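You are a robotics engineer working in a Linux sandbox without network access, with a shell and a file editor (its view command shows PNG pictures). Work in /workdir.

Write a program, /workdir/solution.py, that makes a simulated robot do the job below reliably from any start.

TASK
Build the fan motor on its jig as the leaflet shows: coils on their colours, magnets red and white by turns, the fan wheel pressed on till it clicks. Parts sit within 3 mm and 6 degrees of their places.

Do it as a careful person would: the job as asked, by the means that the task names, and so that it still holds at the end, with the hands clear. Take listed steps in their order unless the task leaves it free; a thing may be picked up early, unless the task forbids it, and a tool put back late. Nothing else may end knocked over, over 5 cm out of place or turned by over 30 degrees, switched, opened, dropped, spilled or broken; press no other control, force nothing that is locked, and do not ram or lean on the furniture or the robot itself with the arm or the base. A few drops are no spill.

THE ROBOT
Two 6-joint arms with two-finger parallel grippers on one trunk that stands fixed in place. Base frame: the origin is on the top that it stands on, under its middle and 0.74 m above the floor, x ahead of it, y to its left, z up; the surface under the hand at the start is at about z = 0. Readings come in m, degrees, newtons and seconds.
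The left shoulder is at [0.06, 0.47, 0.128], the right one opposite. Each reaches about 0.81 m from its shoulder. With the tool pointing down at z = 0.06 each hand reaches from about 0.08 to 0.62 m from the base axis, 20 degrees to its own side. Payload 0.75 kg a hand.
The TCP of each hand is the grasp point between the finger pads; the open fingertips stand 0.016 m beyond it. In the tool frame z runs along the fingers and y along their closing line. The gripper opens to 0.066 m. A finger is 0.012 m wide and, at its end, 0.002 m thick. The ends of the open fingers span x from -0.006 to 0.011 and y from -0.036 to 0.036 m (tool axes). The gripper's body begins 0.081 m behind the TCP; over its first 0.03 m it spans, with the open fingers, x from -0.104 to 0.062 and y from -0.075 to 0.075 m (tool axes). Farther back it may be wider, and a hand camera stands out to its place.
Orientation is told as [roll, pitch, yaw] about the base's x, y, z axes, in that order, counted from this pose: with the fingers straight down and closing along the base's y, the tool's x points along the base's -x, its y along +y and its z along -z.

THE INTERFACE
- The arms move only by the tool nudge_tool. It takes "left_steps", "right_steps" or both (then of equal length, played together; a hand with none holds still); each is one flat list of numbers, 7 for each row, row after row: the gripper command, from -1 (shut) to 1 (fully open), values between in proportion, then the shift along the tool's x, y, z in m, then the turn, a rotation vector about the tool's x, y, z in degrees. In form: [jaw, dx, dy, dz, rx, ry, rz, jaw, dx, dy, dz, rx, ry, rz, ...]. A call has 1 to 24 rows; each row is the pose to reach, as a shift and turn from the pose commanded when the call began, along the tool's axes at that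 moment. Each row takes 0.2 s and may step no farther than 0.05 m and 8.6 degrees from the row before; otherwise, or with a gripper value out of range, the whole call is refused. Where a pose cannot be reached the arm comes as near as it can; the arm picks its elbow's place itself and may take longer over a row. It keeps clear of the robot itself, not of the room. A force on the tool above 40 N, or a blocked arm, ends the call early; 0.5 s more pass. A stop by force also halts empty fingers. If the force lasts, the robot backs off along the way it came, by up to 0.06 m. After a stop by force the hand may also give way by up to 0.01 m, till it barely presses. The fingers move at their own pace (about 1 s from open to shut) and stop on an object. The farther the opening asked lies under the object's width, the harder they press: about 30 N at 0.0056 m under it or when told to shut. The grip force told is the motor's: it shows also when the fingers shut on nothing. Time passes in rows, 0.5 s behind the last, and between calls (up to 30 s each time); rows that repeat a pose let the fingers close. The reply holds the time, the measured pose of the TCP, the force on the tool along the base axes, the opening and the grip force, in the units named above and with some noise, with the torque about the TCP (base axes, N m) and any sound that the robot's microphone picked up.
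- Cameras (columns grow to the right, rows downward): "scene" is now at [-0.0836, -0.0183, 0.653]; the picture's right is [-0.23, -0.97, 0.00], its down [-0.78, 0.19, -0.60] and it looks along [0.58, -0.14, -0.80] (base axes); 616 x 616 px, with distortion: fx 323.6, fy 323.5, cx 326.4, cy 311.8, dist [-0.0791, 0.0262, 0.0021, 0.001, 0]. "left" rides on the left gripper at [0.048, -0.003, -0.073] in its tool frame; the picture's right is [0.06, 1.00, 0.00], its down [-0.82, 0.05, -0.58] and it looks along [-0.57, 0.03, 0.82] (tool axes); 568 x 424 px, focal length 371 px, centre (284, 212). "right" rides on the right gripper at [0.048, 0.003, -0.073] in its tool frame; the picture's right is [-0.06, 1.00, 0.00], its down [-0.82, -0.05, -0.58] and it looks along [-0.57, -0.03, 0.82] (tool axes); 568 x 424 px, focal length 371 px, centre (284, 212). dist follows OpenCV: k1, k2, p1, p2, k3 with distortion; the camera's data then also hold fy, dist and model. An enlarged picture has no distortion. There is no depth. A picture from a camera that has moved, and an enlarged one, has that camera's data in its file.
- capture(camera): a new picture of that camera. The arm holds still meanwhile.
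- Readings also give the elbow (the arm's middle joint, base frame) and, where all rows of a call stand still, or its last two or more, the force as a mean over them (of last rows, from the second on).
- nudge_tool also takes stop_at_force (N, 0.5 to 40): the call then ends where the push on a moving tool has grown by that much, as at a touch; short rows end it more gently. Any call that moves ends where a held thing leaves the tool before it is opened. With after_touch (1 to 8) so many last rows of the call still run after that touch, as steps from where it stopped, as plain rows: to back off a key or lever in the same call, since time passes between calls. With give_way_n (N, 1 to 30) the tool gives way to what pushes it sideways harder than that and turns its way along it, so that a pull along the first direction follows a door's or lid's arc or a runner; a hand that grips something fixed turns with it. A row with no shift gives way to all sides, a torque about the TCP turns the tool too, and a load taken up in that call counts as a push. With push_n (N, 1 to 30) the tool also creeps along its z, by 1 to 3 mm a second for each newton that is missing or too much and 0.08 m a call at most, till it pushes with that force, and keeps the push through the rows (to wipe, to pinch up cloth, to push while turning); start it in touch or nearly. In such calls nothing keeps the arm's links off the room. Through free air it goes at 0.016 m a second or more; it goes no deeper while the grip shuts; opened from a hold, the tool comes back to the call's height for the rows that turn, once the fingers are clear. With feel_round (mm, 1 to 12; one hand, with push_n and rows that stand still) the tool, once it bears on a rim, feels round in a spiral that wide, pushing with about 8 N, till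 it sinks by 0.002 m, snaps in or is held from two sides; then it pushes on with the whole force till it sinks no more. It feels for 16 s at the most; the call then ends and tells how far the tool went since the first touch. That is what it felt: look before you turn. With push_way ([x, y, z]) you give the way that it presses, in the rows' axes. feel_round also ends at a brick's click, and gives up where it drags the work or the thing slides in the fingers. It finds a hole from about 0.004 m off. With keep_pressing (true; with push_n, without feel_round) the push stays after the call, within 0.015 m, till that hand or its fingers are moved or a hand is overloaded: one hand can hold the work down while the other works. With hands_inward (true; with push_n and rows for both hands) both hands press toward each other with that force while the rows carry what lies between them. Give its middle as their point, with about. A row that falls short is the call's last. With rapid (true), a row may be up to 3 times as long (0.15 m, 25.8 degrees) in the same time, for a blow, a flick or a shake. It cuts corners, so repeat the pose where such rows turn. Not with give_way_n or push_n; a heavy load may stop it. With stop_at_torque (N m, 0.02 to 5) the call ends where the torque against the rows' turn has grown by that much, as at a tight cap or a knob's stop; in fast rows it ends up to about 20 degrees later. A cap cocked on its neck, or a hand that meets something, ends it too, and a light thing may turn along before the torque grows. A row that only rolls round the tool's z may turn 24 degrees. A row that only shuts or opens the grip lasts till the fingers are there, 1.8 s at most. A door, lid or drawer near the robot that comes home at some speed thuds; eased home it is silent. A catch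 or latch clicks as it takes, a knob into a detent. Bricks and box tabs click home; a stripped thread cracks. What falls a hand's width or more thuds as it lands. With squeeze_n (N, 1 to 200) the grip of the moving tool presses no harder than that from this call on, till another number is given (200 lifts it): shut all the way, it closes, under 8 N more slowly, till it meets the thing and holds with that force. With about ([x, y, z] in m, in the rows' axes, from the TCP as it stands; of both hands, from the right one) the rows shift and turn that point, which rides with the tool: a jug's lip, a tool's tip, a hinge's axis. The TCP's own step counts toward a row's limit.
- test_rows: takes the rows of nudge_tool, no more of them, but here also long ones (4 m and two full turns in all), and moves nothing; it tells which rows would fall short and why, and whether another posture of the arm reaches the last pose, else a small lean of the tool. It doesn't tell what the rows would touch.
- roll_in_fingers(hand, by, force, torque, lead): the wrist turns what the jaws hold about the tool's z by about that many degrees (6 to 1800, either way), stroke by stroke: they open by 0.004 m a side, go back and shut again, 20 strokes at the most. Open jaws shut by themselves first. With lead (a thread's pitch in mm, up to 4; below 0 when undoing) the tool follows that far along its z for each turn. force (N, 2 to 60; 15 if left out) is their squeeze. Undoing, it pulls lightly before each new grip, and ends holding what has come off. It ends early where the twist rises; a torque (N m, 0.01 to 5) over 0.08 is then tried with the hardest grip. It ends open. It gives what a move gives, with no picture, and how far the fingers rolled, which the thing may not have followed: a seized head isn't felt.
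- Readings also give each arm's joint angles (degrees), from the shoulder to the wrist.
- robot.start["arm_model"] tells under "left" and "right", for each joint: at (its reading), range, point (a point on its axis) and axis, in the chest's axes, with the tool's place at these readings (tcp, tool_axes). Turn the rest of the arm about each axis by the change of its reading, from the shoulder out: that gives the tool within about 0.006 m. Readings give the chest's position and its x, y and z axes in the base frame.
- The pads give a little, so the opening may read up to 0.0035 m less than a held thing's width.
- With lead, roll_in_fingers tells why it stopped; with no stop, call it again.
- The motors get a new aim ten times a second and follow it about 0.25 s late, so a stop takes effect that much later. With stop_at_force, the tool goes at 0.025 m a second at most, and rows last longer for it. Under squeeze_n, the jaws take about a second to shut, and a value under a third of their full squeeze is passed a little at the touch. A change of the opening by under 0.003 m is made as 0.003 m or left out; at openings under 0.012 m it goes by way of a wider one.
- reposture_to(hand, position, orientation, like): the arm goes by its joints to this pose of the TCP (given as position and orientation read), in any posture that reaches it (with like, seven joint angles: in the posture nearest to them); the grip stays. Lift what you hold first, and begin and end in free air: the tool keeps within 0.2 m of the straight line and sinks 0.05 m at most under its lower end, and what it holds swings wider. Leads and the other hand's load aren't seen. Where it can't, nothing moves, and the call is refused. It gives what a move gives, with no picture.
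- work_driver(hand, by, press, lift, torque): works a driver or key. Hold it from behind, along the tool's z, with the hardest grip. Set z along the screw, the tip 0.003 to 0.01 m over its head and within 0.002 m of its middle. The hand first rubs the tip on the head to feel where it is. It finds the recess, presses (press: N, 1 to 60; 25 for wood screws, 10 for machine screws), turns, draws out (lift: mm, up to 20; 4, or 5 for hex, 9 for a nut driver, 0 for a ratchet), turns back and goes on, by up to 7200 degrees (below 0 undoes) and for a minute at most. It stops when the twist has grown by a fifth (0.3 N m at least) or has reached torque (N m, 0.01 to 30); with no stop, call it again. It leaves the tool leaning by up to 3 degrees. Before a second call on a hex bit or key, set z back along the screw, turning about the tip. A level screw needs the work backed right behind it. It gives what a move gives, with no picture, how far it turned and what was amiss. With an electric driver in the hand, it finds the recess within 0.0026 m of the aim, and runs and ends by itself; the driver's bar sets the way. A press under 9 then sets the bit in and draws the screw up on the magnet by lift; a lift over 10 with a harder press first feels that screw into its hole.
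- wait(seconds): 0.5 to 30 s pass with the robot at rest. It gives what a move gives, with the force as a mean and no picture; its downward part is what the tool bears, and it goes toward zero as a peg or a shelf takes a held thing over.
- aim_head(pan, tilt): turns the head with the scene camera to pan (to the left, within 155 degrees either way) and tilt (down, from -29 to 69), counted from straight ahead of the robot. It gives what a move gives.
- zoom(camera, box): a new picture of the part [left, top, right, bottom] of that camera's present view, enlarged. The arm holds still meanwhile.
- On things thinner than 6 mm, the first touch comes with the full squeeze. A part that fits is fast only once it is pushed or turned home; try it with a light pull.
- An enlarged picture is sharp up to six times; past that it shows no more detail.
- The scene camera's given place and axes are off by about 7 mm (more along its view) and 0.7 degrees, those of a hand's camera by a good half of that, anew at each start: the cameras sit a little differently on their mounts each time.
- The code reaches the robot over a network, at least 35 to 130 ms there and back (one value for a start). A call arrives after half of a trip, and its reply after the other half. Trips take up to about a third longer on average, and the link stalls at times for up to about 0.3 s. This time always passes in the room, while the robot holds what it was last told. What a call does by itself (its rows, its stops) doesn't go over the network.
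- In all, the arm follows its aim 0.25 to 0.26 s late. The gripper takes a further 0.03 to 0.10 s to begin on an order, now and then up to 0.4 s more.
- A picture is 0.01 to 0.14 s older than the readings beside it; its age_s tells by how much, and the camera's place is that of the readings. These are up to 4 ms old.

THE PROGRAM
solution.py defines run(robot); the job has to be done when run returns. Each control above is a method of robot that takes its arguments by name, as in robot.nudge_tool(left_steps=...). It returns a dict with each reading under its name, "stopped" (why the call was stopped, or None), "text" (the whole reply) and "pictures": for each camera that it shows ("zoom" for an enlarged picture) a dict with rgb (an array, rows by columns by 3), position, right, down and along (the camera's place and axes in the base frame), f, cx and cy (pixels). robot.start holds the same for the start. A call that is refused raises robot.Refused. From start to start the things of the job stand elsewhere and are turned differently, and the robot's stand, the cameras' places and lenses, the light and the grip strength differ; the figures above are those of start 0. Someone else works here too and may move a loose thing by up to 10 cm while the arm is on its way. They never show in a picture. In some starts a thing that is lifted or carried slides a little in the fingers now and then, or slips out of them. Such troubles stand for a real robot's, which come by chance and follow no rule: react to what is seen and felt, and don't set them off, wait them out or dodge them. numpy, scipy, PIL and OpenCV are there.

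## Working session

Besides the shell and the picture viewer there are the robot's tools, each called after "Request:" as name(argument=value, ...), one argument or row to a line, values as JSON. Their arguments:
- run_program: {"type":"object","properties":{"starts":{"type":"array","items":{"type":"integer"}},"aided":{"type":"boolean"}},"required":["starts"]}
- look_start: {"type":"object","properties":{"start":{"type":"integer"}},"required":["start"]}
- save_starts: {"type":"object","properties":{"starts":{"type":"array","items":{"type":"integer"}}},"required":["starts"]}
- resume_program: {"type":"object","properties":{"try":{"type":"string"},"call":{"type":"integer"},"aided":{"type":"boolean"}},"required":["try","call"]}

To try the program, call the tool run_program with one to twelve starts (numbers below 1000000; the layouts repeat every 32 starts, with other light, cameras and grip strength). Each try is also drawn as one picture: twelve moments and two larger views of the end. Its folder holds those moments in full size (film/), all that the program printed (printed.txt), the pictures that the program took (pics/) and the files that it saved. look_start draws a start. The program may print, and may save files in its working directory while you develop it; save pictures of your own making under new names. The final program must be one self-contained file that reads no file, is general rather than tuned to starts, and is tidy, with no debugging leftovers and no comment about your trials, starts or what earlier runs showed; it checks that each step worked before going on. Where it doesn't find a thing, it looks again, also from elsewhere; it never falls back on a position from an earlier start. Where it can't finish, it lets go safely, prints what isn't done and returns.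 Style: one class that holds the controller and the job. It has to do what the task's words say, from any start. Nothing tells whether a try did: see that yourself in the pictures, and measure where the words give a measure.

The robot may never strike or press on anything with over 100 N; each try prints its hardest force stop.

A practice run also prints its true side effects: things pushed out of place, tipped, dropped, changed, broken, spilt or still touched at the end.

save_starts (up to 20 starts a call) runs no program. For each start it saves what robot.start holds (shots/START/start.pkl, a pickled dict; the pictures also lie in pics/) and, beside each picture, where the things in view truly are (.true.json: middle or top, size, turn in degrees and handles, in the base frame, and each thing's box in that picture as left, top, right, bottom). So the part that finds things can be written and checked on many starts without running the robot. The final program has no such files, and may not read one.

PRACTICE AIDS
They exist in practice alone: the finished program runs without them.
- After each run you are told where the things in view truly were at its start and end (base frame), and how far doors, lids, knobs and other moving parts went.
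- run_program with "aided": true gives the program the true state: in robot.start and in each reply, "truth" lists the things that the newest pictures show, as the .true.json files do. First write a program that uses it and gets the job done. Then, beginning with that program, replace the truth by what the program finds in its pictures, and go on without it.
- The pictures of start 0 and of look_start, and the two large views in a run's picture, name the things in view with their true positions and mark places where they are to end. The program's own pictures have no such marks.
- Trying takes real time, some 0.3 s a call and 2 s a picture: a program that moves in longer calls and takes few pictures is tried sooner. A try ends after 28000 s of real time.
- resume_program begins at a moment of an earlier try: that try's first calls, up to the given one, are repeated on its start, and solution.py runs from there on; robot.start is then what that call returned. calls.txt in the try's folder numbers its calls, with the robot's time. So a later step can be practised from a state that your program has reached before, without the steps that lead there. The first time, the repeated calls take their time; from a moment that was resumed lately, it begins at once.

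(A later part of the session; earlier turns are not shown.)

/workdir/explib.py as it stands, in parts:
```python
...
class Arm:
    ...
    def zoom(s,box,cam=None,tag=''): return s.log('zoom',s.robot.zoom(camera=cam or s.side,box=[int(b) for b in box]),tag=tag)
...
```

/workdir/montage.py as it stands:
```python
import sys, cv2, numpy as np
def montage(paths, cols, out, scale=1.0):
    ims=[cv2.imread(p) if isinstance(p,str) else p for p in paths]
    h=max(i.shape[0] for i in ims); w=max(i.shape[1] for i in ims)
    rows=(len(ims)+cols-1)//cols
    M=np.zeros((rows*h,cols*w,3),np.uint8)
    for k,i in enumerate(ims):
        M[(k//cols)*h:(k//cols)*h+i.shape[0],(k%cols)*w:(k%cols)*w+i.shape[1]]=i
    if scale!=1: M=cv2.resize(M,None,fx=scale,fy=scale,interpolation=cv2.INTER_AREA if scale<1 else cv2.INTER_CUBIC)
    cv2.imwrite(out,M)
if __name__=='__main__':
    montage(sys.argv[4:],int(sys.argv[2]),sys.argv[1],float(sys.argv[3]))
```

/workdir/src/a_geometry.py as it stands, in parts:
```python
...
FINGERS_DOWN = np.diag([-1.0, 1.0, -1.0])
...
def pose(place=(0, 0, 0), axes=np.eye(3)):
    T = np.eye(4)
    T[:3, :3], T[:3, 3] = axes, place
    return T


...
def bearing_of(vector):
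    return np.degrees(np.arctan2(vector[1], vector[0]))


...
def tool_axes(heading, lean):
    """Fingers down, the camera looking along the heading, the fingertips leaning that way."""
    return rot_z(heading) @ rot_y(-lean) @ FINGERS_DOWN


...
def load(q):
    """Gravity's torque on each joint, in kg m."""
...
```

View /workdir/tmp/m.png

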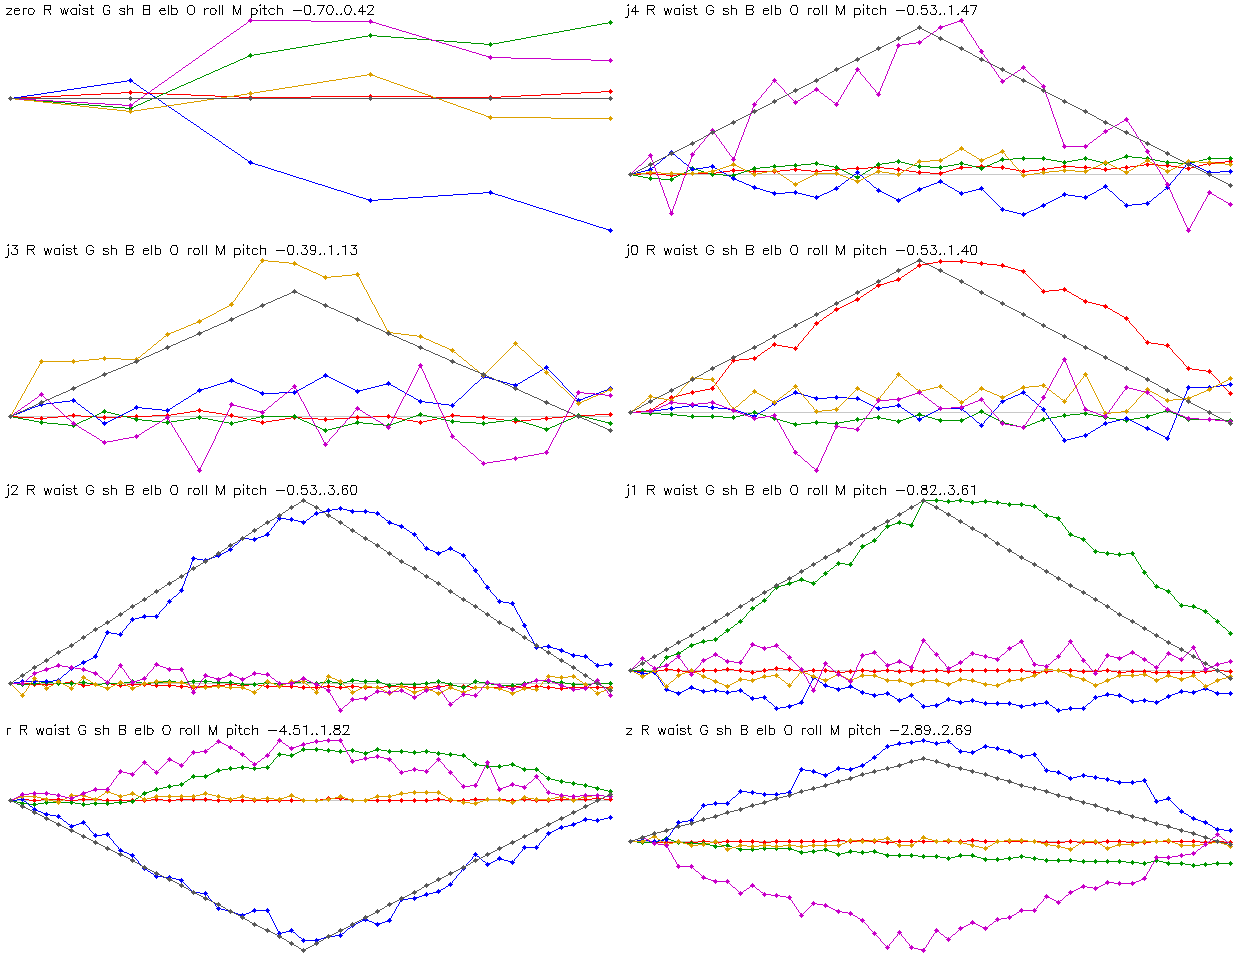

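```bash
cd /workdir
ls runs runs/002_start0/pics runs/003_start0/pics runs/004_start0/pics 2>/dev/null | grep -v json | tr '\n' ' '; echo; ls tmp pics | tr '\n' ' '; sed -n 1,60p calib.py; python3 -c "
import pickle
d=pickle.load(open('shots/0/start.pkl','rb'))
for j in d['arm_model']['right']['joints'] if 'joints' in d['arm_model']['right'] else [d['arm_model']['right']]: print(j)
print([k for k in d])
"
```

```text
runs: 002_start0 003_start0 004_start0 005_start0 006_start0 007_start4 008_start1 008_start10 008_start5 009_start7 010_start7 011_start7  runs/002_start0/pics: 000_left.png 000_right.png 000_scene.png 001_zoom.png 002_zoom.png 003_zoom.png 004_zoom.png 005_zoom.png 006_zoom.png 007_zoom.png 008_zoom.png  runs/003_start0/pics: 000_left.png 000_right.png 000_scene.png 003_scene.png 004_zoom.png 005_zoom.png 006_zoom.png 007_zoom.png 008_zoom.png 009_zoom.png 010_zoom.png  runs/004_start0/pics: 000_left.png 000_right.png 000_scene.png 004_left.png 
pics:  tmp: m.png m1.png m2.png m3.png obs.pkl from vis import *
import pickle
from scipy.optimize import least_squares
from montage import montage
COL=['red','yellow','blue']
def board(p):
    pegs=[p['Rp']*np.array([np.cos(a),np.sin(a)]) for a in np.radians(180+40*np.arange(9))]
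    t=p['t']
    E=[square(.056,.056,t,'green',.007,side=-1),square(.056,.056,0,'green',.007,side=1)]
    for k,c in enumerate(pegs):
        E.append(circle(p['ring'],t+.0001,COL[k%3]+'_ring',c,24))
        E.append(circle(p['pegtop'],p['pegh'],'any',c,12,w=.5))
    for y in (-1,1): E.append(circle(p['hole'],t,'dark',(-p['hx'],y*p['hy']),16))
    E.append(circle(p['boss'],p['bossh'],'any',n=24,w=.5)); E.append(circle(p['sh'],p['shh'],'any',n=12,w=.5))
    S=[(c[0],c[1],.0052,t,p['pegh']-.001) for c in pegs]+[(0,0,.0078,t,p['bossh']-.001),(0,0,.0045,t,p['shh']-.001),(.045,.045,.011,t,t+.008)]
    return NS(edges=np.vstack(E),solids=S)
def blind(cam):
    m=(cam.img.max(2)<30)&(cam.img.max(2)-cam.img.min(2)<8)
    m=cv2.morphologyEx(m.astype(np.uint8),cv2.MORPH_OPEN,np.ones((25,25),np.uint8))
    cam.blind=cv2.dilate(m,np.ones((13,13),np.uint8))
def calibrate(make,p,free,cams,Ts,rounds=4,sig=(.02,.02,.02,5,5,5),wt=0.0):
    T0s=[T.copy() for T in Ts]
    for rd in range(rounds):
        m=make(p); obs=[]
        for i,c in enumerate(cams):
            Ts[i]=fit([c],m,Ts[i],sig,reaches=(5,3)).T
            v=visible(c,m,Ts[i]); obs.append((v,)+find_edges(c,m.edges[v],Ts[i],5 if rd<2 else 3))
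        def res(x):
            q=dict(p); q.update({k:p[k]+x[j]*1e-3 for j,k in enumerate(free)}); m=make(q); out=[]
            for i,c in enumerate(cams):
                d=x[len(free)+6*i:][:6]; T=pose(Ts[i][:3,3]+d[:3]*1e-3,Rot.from_rotvec(d[3:]*.01).as_matrix()@Ts[i][:3,:3])
                v,hit,n,w=obs[i]; out.append(((hit-project(c,apply(T,m.edges[v,:3])))*n).sum(1)*np.sqrt(w))
                out.append(d*0.05)
            return np.concatenate(out+[x[:len(free)]*.05])
        s=least_squares(res,np.zeros(len(free)+6*len(cams)),loss='cauchy',f_scale=.5,max_nfev=15)
        for j,k in enumerate(free): p[k]+=s.x[j]*1e-3
        for i in range(len(cams)):
            d=s.x[len(free)+6*i:][:6]; Ts[i]=pose(Ts[i][:3,3]+d[:3]*1e-3,Rot.from_rotvec(d[3:]*.01).as_matrix()@Ts[i][:3,:3])
    print({k:round(float(v)*1000,2) for k,v in p.items()},'median',np.median(np.abs(s.fun)))
    return p,Ts
def pics(L,tag,kinds=('zoom',)):
    out=[]
    for e in L:
        if e.get('tag')==tag and e['what'] in kinds:
            c=camera(list(e['r']['pictures'].values())[0]); blind(c); out.append(c)
    return out
def lock(c,m,T,span=60,sig=(.01,.01,.01,4,4,4),yaws=(0,)):
    best=None
    for y in yaws:
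        T1=T@pose(R=rotz(y)); T1,s=search(c,m,T1,span)
        r=fit([c],m,T1,sig,reaches=(14,10,8,5,3,2))
        if best is None or r.score>best.score: best=r
    return best
if __name__=='__main__':
    L=pickle.load(open('runs/006_start0/log.pkl','rb'))
    p=dict(Rp=.038,t=.005,ring=.0075,pegtop=.0033,pegh=.019,hole=.0036,hx=.047,hy=.047,boss=.0078,bossh=.022,sh=.003,shh=.034)
    cams=pics(L,'board'); Tt=pose([.17,-.012,0],rotz(182))
    Ts=[lock(c,board(p),Tt).T for c in cams]
    p,Ts=calibrate(board,p,list(p),cams,Ts,5)
    ims=[]
{'at': [40.53, 6.91, 0.0, 83.89, 0.12, 90.28, 40.13], 'range': [[-175.0, 175.0], [-104.0, 70.0], [0.0, 0.0], [2.0, 178.0], [-175.0, 175.0], [-105.0, 126.0], [-175.0, 175.0]], 'point': [[0.06, -0.47, -0.048], [0.06, -0.47, 0.0], [0.06, -0.47, 0.0], [0.1324, -0.4081, 0.2907], [0.2844, -0.2782, 0.2879], [0.3604, -0.2132, 0.2865], [0.3587, -0.2143, 0.1818]], 'axis': [[0.0, 0.0, 1.0], [-0.6498, 0.7601, 0.0], [0.0, 0.0, 0.0], [-0.6498, 0.7601, 0.0], [0.76, 0.6497, -0.0138], [-0.6498, 0.7601, 0.0021], [-0.0156, -0.0105, -0.9998]], 'slides': [False, False, False, False, False, False, False], 'tcp': [0.3573, -0.2153, 0.0868], 'tool_axes': [[-0.9999, -0.006, 0.0149], [-0.0062, 0.9999, -0.0104], [-0.0148, -0.0105, -0.9998]]}
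['stopped', 'text', 'clock', 'left_position', 'left_orientation', 'left_force', 'left_ft_torque', 'left_finger_gap', 'left_gripper_force', 'left_joint angles', 'left_elbow', 'right_position', 'right_orientation', 'right_force', 'right_ft_torque', 'right_finger_gap', 'right_gripper_force', 'right_joint angles', 'right_elbow', 'chest position', 'chest axes', 'head pan, tilt', 'pictures', 'arm_model']
```

```bash
cd /workdir && rm -f tmp/m.png && python3 montage.py tmp/m.png 4 0.55 runs/003_start0/pics/003_scene.png runs/003_start0/pics/00[4-9]_zoom.png runs/003_start0/pics/010_zoom.png runs/002_start0/pics/00[1-8]_zoom.png
```

```text
(no output)
```

View /workdir/tmp/m.png

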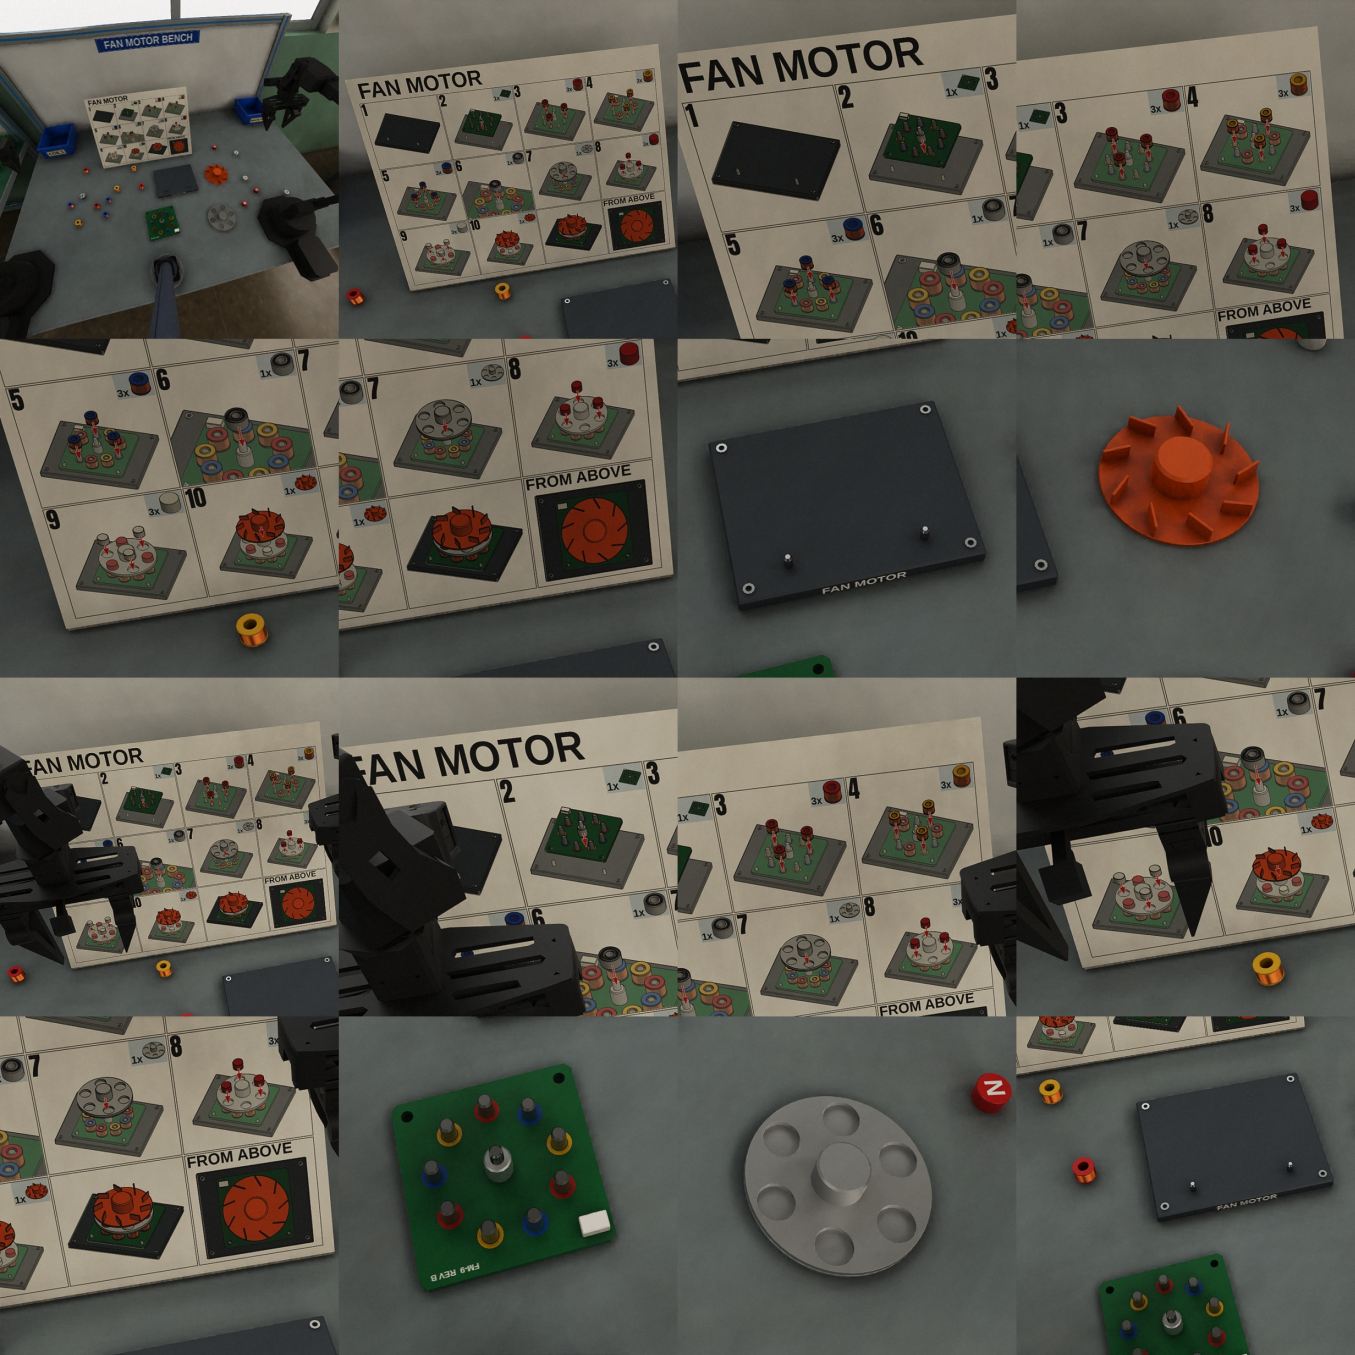

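```bash
cd /workdir && ls runs/011_start7/film | tr '\n' ' '; python3 - <<'EOF'
import cv2,glob
f=sorted(glob.glob('runs/011_start7/film/*'))
for x in f[-3:]: print(x,cv2.imread(x).shape)
from montage import montage
montage(f[-2:],2,'tmp/m.png',1.0)
EOF
```

```text
00_0s.png 01_17s.png 02_40s.png 03_56s.png 04_73s.png 05_96s.png 06_114s.png 07_143s.png 08_168s.png 09_198s.png 10_245s.png 11_285s.png runs/011_start7/film/09_198s.png (400, 640, 3)
runs/011_start7/film/10_245s.png (400, 640, 3)
runs/011_start7/film/11_285s.png (400, 640, 3)
```

View /workdir/tmp/m.png

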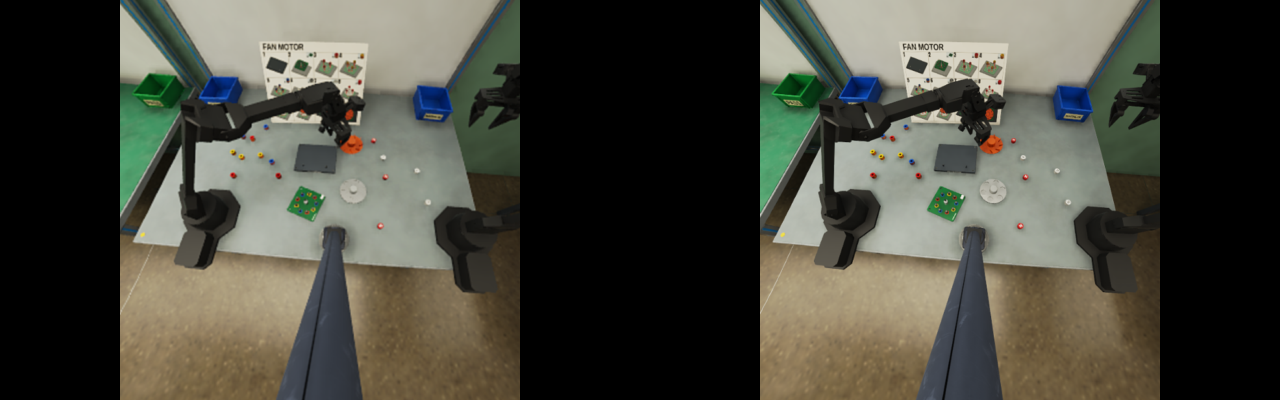

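```bash
cd /workdir && cat > e8.py <<'EOF'
import pickle
def run(robot):
    LOG=[]
    def repo(side,T): return robot.reposture_to(hand=side,position=list(T[:3,3]),orientation=list(Rotation.from_matrix(T[:3,:3]@FINGERS_DOWN).as_euler('xyz',degrees=True)))
    for side,s in(('left',1),('right',-1)): repo(side,pose([.33,s*.47,.24],tool_axes(0,0)))
    sc=robot.start['pictures']['scene']; eye=np.array(sc['position']); c=np.array([sc['cx'],sc['cy']])
    def view(P,half,tag):
        d=np.array(P)-eye
        robot.aim_head(pan=float(bearing_of(d)),tilt=float(min(68.5,np.degrees(np.arctan2(-d[2],norm(d[:2]))))))
        h=sc['f']*half/norm(d)
        r=robot.zoom(camera='scene',box=[float(x) for x in np.r_[c-h,c+h]])
        LOG.append(dict(tag=tag,P=P,r=r))
    for x,ys in((.14,(.45,.15,-.15,-.45)),(.44,(-.45,-.15,.15,.45))):
        for y in ys: view([x,y,0],.23,'tile')
    for h in(-90,0):
        repo('left',pose([.4,0.0,.35],tool_axes(h,0))); view([.4,0,.44],.16,'hand')
    repo('left',pose([.33,.47,.24],tool_axes(0,0)))
    pickle.dump(LOG,open('log.pkl','wb'))
EOF
cat src/a_geometry.py e8.py > solution.py
```

```text
(no output)
```

Request:
run_program(
  starts=[2,3,6,8,9],
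  aided=true,
)

```text
start 2: the program crashed; ended at 16 s after 19 calls; force stops 0; side effects: none; picture: runs/012_start2/film.png
truly, at the start (base frame, m): stator board middle [0.152, 0.198, 0.017], turned 5.0 degrees; red coil middle [0.331, 0.252, 0.008], turned 109.0 degrees; yellow coil middle [0.257, 0.178, 0.008], turned 31.0 degrees; blue coil middle [0.411, 0.207, 0.008], turned 81.0 degrees; red coil middle [0.29, 0.222, 0.008], turned 164.0 degrees; yellow coil middle [0.414, 0.346, 0.008], turned 5.0 degrees; blue coil middle [0.293, 0.378, 0.008], turned -130.0 degrees; red coil middle [0.386, 0.421, 0.008], turned -85.0 degrees; yellow coil middle [0.236, 0.369, 0.008], turned -150.0 degrees; blue coil middle [0.27, 0.424, 0.008], turned -71.0 degrees; double row bearing middle [0.023, 0.282, 0.006], turned -26.0 degrees; rotor disc middle [0.166, 0.011, 0.014], turned -136.0 degrees; red magnet middle [0.156, -0.265, 0.007], turned 84.0 degrees; white magnet middle [0.22, -0.302, 0.007], turned 3.0 degrees; red magnet middle [0.247, -0.215, 0.007], turned -110.0 degrees; white magnet middle [0.22, -0.357, 0.007], turned 68.0 degrees
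truly, at the end (base frame, m): stator board middle [0.152, 0.198, 0.017], turned 5.0 degrees; red coil middle [0.331, 0.252, 0.008], turned 109.0 degrees; yellow coil middle [0.257, 0.178, 0.008], turned 31.0 degrees; blue coil middle [0.411, 0.207, 0.008], turned 81.0 degrees; red coil middle [0.29, 0.222, 0.008], turned 164.0 degrees; yellow coil middle [0.414, 0.346, 0.008], turned 5.0 degrees; blue coil middle [0.293, 0.378, 0.008], turned -130.0 degrees; red coil middle [0.386, 0.421, 0.008], turned -85.0 degrees; yellow coil middle [0.236, 0.369, 0.008], turned -150.0 degrees; blue coil middle [0.27, 0.424, 0.008], turned -71.0 degrees; double row bearing middle [0.023, 0.282, 0.006], turned -26.0 degrees; rotor disc middle [0.166, 0.011, 0.014], turned -136.0 degrees; red magnet middle [0.156, -0.265, 0.007], turned 84.0 degrees; white magnet middle [0.22, -0.302, 0.007], turned 3.0 degrees; red magnet middle [0.247, -0.215, 0.007], turned -110.0 degrees; white magnet middle [0.22, -0.357, 0.007], turned 68.0 degrees
Traceback (most recent call last):
  File "solution.py", line 172, in run
    repo('left',pose([.4,0.0,.35],tool_axes(h,0))); view([.4,0,.44],.16,'hand')
    ~~~~^^^^^^^^^^^^^^^^^^^^^^^^^^^^^^^^^^^^^^^^^^
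  File "solution.py", line 160, in repo
    def repo(side,T): return robot.reposture_to(hand=side,position=list(T[:3,3]),orientation=list(Rotation.from_matrix(T[:3,:3]@FINGERS_DOWN).as_euler('xyz',degrees=True)))
                             ~~~~~~~~~~~~~~~~~~^^^^^^^^^^^^^^^^^^^^^^^^^^^^^^^^^^^^^^^^^^^^^^^^^^^^^^^^^^^^^^^^^^^^^^^^^^^^^^^^^^^^^^^^^^^^^^^^^^^^^^^^^^^^^^^^^^^^^^^^^^^^^
Refused: it found no way there; nothing moved

start 3: the program crashed; ended at 16 s after 19 calls; force stops 0; side effects: none; picture: runs/012_start3/film.png
truly, at the start (base frame, m): stator board middle [0.387, 0.113, 0.017], turned 1.0 degrees; red coil middle [0.063, 0.065, 0.008], turned -155.0 degrees; yellow coil middle [0.198, 0.168, 0.008], turned -102.0 degrees; blue coil middle [0.259, 0.172, 0.008], turned 103.0 degrees; red coil middle [0.173, 0.239, 0.008], turned -67.0 degrees; yellow coil middle [0.384, 0.328, 0.008], turned -96.0 degrees; blue coil middle [0.111, 0.166, 0.008], turned -25.0 degrees; red coil middle [0.444, 0.282, 0.008], turned 9.0 degrees; yellow coil middle [0.256, 0.246, 0.008], turned 176.0 degrees; blue coil middle [0.346, 0.258, 0.008], turned -122.0 degrees; double row bearing middle [0.151, -0.054, 0.006], turned 70.0 degrees; rotor disc middle [0.121, -0.211, 0.014], turned -38.0 degrees; red magnet middle [0.095, -0.351, 0.007], turned 118.0 degrees; white magnet middle [0.217, -0.392, 0.007], turned -28.0 degrees; red magnet middle [0.165, -0.331, 0.007], turned 41.0 degrees; white magnet middle [0.255, -0.463, 0.007], turned 59.0 degrees
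truly, at the end (base frame, m): stator board middle [0.387, 0.113, 0.017], turned 1.0 degrees; red coil middle [0.063, 0.065, 0.008], turned -155.0 degrees; yellow coil middle [0.198, 0.168, 0.008], turned -102.0 degrees; blue coil middle [0.259, 0.172, 0.008], turned 103.0 degrees; red coil middle [0.173, 0.239, 0.008], turned -67.0 degrees; yellow coil middle [0.384, 0.328, 0.008], turned -96.0 degrees; blue coil middle [0.111, 0.166, 0.008], turned -25.0 degrees; red coil middle [0.444, 0.282, 0.008], turned 9.0 degrees; yellow coil middle [0.256, 0.246, 0.008], turned 176.0 degrees; blue coil middle [0.346, 0.258, 0.008], turned -122.0 degrees; double row bearing middle [0.151, -0.054, 0.006], turned 70.0 degrees; rotor disc middle [0.121, -0.211, 0.014], turned -38.0 degrees; red magnet middle [0.34, -0.38, 0.007], turned -67.0 degrees; fan wheel middle [0.309, -0.244, 0.013], turned 142.0 degrees; parts bin middle [0.645, 0.48, 0.035], turned -91.0 degrees; parts bin middle [0.645, -0.58, 0.035], turned -91.0 degrees
Traceback (most recent call last):
  File "solution.py", line 172, in run
    repo('left',pose([.4,0.0,.35],tool_axes(h,0))); view([.4,0,.44],.16,'hand')
    ~~~~^^^^^^^^^^^^^^^^^^^^^^^^^^^^^^^^^^^^^^^^^^
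  File "solution.py", line 160, in repo
    def repo(side,T): return robot.reposture_to(hand=side,position=list(T[:3,3]),orientation=list(Rotation.from_matrix(T[:3,:3]@FINGERS_DOWN).as_euler('xyz',degrees=True)))
                             ~~~~~~~~~~~~~~~~~~^^^^^^^^^^^^^^^^^^^^^^^^^^^^^^^^^^^^^^^^^^^^^^^^^^^^^^^^^^^^^^^^^^^^^^^^^^^^^^^^^^^^^^^^^^^^^^^^^^^^^^^^^^^^^^^^^^^^^^^^^^^^^
Refused: it found no way there; nothing moved

start 6: the program crashed; ended at 17 s after 19 calls; force stops 0; side effects: none; picture: runs/012_start6/film.png
truly, at the start (base frame, m): stator board middle [0.429, 0.205, 0.017], turned 67.0 degrees; red coil middle [0.199, 0.158, 0.008], turned 146.0 degrees; yellow coil middle [0.246, 0.107, 0.008], turned -106.0 degrees; blue coil middle [0.227, 0.241, 0.008], turned 30.0 degrees; red coil middle [0.346, 0.336, 0.008], turned 113.0 degrees; yellow coil middle [0.312, 0.19, 0.008], turned -103.0 degrees; blue coil middle [0.248, 0.305, 0.008], turned 175.0 degrees; red coil middle [0.457, 0.35, 0.008], turned -123.0 degrees; yellow coil middle [0.236, 0.354, 0.008], turned -27.0 degrees; blue coil middle [0.231, 0.463, 0.008], turned 99.0 degrees; double row bearing middle [0.398, -0.128, 0.006], turned -169.0 degrees; rotor disc middle [0.154, -0.119, 0.014], turned -29.0 degrees; red magnet middle [0.141, -0.236, 0.007], turned 6.0 degrees; white magnet middle [0.274, -0.276, 0.007], turned -73.0 degrees; red magnet middle [0.233, -0.308, 0.007], turned 2.0 degrees; white magnet middle [0.142, -0.314, 0.007], turned 176.0 degrees
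truly, at the end (base frame, m): stator board middle [0.429, 0.205, 0.017], turned 67.0 degrees; red coil middle [0.199, 0.158, 0.008], turned 146.0 degrees; yellow coil middle [0.246, 0.107, 0.008], turned -106.0 degrees; blue coil middle [0.227, 0.241, 0.008], turned 30.0 degrees; red coil middle [0.346, 0.336, 0.008], turned 113.0 degrees; yellow coil middle [0.312, 0.19, 0.008], turned -103.0 degrees; blue coil middle [0.248, 0.305, 0.008], turned 175.0 degrees; red coil middle [0.457, 0.35, 0.008], turned -123.0 degrees; yellow coil middle [0.236, 0.354, 0.008], turned -27.0 degrees; blue coil middle [0.231, 0.463, 0.008], turned 99.0 degrees; double row bearing middle [0.398, -0.128, 0.006], turned -169.0 degrees; rotor disc middle [0.154, -0.119, 0.014], turned -29.0 degrees; red magnet middle [0.141, -0.236, 0.007], turned 6.0 degrees; white magnet middle [0.274, -0.276, 0.007], turned -73.0 degrees; red magnet middle [0.233, -0.308, 0.007], turned 2.0 degrees; red magnet middle [0.375, -0.383, 0.007], turned -173.0 degrees
Traceback (most recent call last):
  File "solution.py", line 172, in run
    repo('left',pose([.4,0.0,.35],tool_axes(h,0))); view([.4,0,.44],.16,'hand')
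    ~~~~^^^^^^^^^^^^^^^^^^^^^^^^^^^^^^^^^^^^^^^^^^
  File "solution.py", line 160, in repo
    def repo(side,T): return robot.reposture_to(hand=side,position=list(T[:3,3]),orientation=list(Rotation.from_matrix(T[:3,:3]@FINGERS_DOWN).as_euler('xyz',degrees=True)))
                             ~~~~~~~~~~~~~~~~~~^^^^^^^^^^^^^^^^^^^^^^^^^^^^^^^^^^^^^^^^^^^^^^^^^^^^^^^^^^^^^^^^^^^^^^^^^^^^^^^^^^^^^^^^^^^^^^^^^^^^^^^^^^^^^^^^^^^^^^^^^^^^^
Refused: it found no way there; nothing moved

start 8: the program crashed; ended at 17 s after 19 calls; force stops 0; side effects: none; picture: runs/012_start8/film.png
truly, at the start (base frame, m): stator board middle [0.518, 0.142, 0.017], turned 33.0 degrees; red coil middle [0.138, 0.02, 0.008], turned -4.0 degrees; yellow coil middle [0.196, 0.164, 0.008], turned -149.0 degrees; blue coil middle [0.244, 0.087, 0.008], turned -171.0 degrees; red coil middle [0.382, 0.14, 0.008], turned -104.0 degrees; yellow coil middle [0.351, 0.205, 0.008], turned -11.0 degrees; blue coil middle [0.111, 0.189, 0.008], turned 177.0 degrees; red coil middle [0.436, 0.246, 0.008], turned -85.0 degrees; yellow coil middle [0.074, 0.265, 0.008], turned 147.0 degrees; blue coil middle [0.296, 0.217, 0.008], turned 132.0 degrees; double row bearing middle [0.256, -0.239, 0.006], turned -74.0 degrees; rotor disc middle [0.503, -0.491, 0.014], turned -89.0 degrees; red magnet middle [0.156, -0.341, 0.007], turned -58.0 degrees; white magnet middle [0.18, -0.455, 0.007], turned 64.0 degrees; red magnet middle [0.279, -0.44, 0.007], turned -52.0 degrees; white magnet middle [0.279, -0.538, 0.007], turned 87.0 degrees
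truly, at the end (base frame, m): stator board middle [0.518, 0.142, 0.017], turned 33.0 degrees; red coil middle [0.138, 0.02, 0.008], turned -4.0 degrees; yellow coil middle [0.196, 0.164, 0.008], turned -149.0 degrees; blue coil middle [0.244, 0.087, 0.008], turned -171.0 degrees; red coil middle [0.382, 0.14, 0.008], turned -104.0 degrees; yellow coil middle [0.351, 0.205, 0.008], turned -11.0 degrees; blue coil middle [0.111, 0.189, 0.008], turned 177.0 degrees; red coil middle [0.436, 0.246, 0.008], turned -85.0 degrees; yellow coil middle [0.074, 0.265, 0.008], turned 147.0 degrees; blue coil middle [0.296, 0.217, 0.008], turned 132.0 degrees; double row bearing middle [0.256, -0.239, 0.006], turned -74.0 degrees; rotor disc middle [0.503, -0.491, 0.014], turned -89.0 degrees; fan wheel middle [0.395, -0.277, 0.013], turned 47.0 degrees; parts bin middle [0.695, 0.43, 0.035], turned -91.0 degrees; fan motor leaflet middle [0.614, -0.17, 0.133], turned -93.0 degrees; parts bin middle [0.695, -0.63, 0.035], turned -91.0 degrees
Traceback (most recent call last):
  File "solution.py", line 172, in run
    repo('left',pose([.4,0.0,.35],tool_axes(h,0))); view([.4,0,.44],.16,'hand')
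    ~~~~^^^^^^^^^^^^^^^^^^^^^^^^^^^^^^^^^^^^^^^^^^
  File "solution.py", line 160, in repo
    def repo(side,T): return robot.reposture_to(hand=side,position=list(T[:3,3]),orientation=list(Rotation.from_matrix(T[:3,:3]@FINGERS_DOWN).as_euler('xyz',degrees=True)))
                             ~~~~~~~~~~~~~~~~~~^^^^^^^^^^^^^^^^^^^^^^^^^^^^^^^^^^^^^^^^^^^^^^^^^^^^^^^^^^^^^^^^^^^^^^^^^^^^^^^^^^^^^^^^^^^^^^^^^^^^^^^^^^^^^^^^^^^^^^^^^^^^^
Refused: it found no way there; nothing moved

start 9: the program crashed; ended at 17 s after 19 calls; force stops 0; side effects: none; picture: runs/012_start9/film.png
truly, at the start (base frame, m): stator board middle [0.208, 0.101, 0.017], turned -109.0 degrees; red coil middle [0.073, 0.159, 0.008], turned 15.0 degrees; yellow coil middle [0.332, 0.16, 0.008], turned -110.0 degrees; blue coil middle [0.436, 0.202, 0.008], turned 62.0 degrees; red coil middle [0.348, 0.22, 0.008], turned -122.0 degrees; yellow coil middle [0.477, 0.372, 0.008], turned -21.0 degrees; blue coil middle [0.115, 0.353, 0.008], turned -29.0 degrees; red coil middle [0.45, 0.444, 0.008], turned -77.0 degrees; yellow coil middle [0.384, 0.357, 0.008], turned -2.0 degrees; blue coil middle [0.386, 0.447, 0.008], turned -40.0 degrees; double row bearing middle [0.479, 0.008, 0.006], turned -65.0 degrees; rotor disc middle [0.175, -0.069, 0.014], turned 157.0 degrees; red magnet middle [0.165, -0.359, 0.007], turned 139.0 degrees; white magnet middle [0.296, -0.294, 0.007], turned 38.0 degrees; red magnet middle [0.282, -0.115, 0.007], turned -71.0 degrees; white magnet middle [0.424, -0.243, 0.007], turned -95.0 degrees
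truly, at the end (base frame, m): stator board middle [0.208, 0.101, 0.017], turned -109.0 degrees; red coil middle [0.073, 0.159, 0.008], turned 15.0 degrees; yellow coil middle [0.332, 0.16, 0.008], turned -110.0 degrees; blue coil middle [0.436, 0.202, 0.008], turned 62.0 degrees; red coil middle [0.348, 0.22, 0.008], turned -122.0 degrees; yellow coil middle [0.477, 0.372, 0.008], turned -21.0 degrees; blue coil middle [0.115, 0.353, 0.008], turned -29.0 degrees; red coil middle [0.45, 0.444, 0.008], turned -77.0 degrees; yellow coil middle [0.384, 0.357, 0.008], turned -2.0 degrees; blue coil middle [0.386, 0.447, 0.008], turned -40.0 degrees; double row bearing middle [0.479, 0.008, 0.006], turned -65.0 degrees; rotor disc middle [0.175, -0.069, 0.014], turned 157.0 degrees; white magnet middle [0.296, -0.294, 0.007], turned 38.0 degrees; red magnet middle [0.282, -0.115, 0.007], turned -71.0 degrees; white magnet middle [0.424, -0.243, 0.007], turned -95.0 degrees; red magnet middle [0.304, -0.236, 0.007], turned -90.0 degrees
Traceback (most recent call last):
  File "solution.py", line 172, in run
    repo('left',pose([.4,0.0,.35],tool_axes(h,0))); view([.4,0,.44],.16,'hand')
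    ~~~~^^^^^^^^^^^^^^^^^^^^^^^^^^^^^^^^^^^^^^^^^^
  File "solution.py", line 160, in repo
    def repo(side,T): return robot.reposture_to(hand=side,position=list(T[:3,3]),orientation=list(Rotation.from_matrix(T[:3,:3]@FINGERS_DOWN).as_euler('xyz',degrees=True)))
                             ~~~~~~~~~~~~~~~~~~^^^^^^^^^^^^^^^^^^^^^^^^^^^^^^^^^^^^^^^^^^^^^^^^^^^^^^^^^^^^^^^^^^^^^^^^^^^^^^^^^^^^^^^^^^^^^^^^^^^^^^^^^^^^^^^^^^^^^^^^^^^^^
Refused: it found no way there; nothing moved
```

```bash
cd /workdir && ls runs/012_start8/pics | tr '\n' ' '; cat runs/012_start8/pics/*4_zoom.json | head -c 700; rm -f tmp/m.png; python3 montage.py tmp/m.png 4 0.55 runs/012_start8/pics/*_zoom.png runs/012_start3/pics/*_zoom.png
```

```text
000_left.json 000_left.png 000_right.json 000_right.png 000_scene.json 000_scene.png 005_zoom.json 005_zoom.png 007_zoom.json 007_zoom.png 009_zoom.json 009_zoom.png 012_zoom.json 012_zoom.png 014_zoom.json 014_zoom.png 016_zoom.json 016_zoom.png 018_zoom.json 018_zoom.png 021_zoom.json 021_zoom.png {"position": [-0.0915, -0.0559, 0.6675], "right": [-0.6325, -0.7746, 0.0], "down": [-0.5333, 0.4354, -0.7252], "along": [0.5618, -0.4587, -0.6885], "f": 1247.1, "cx": 308.2, "cy": 308.7, "age_s": 0.025}
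```

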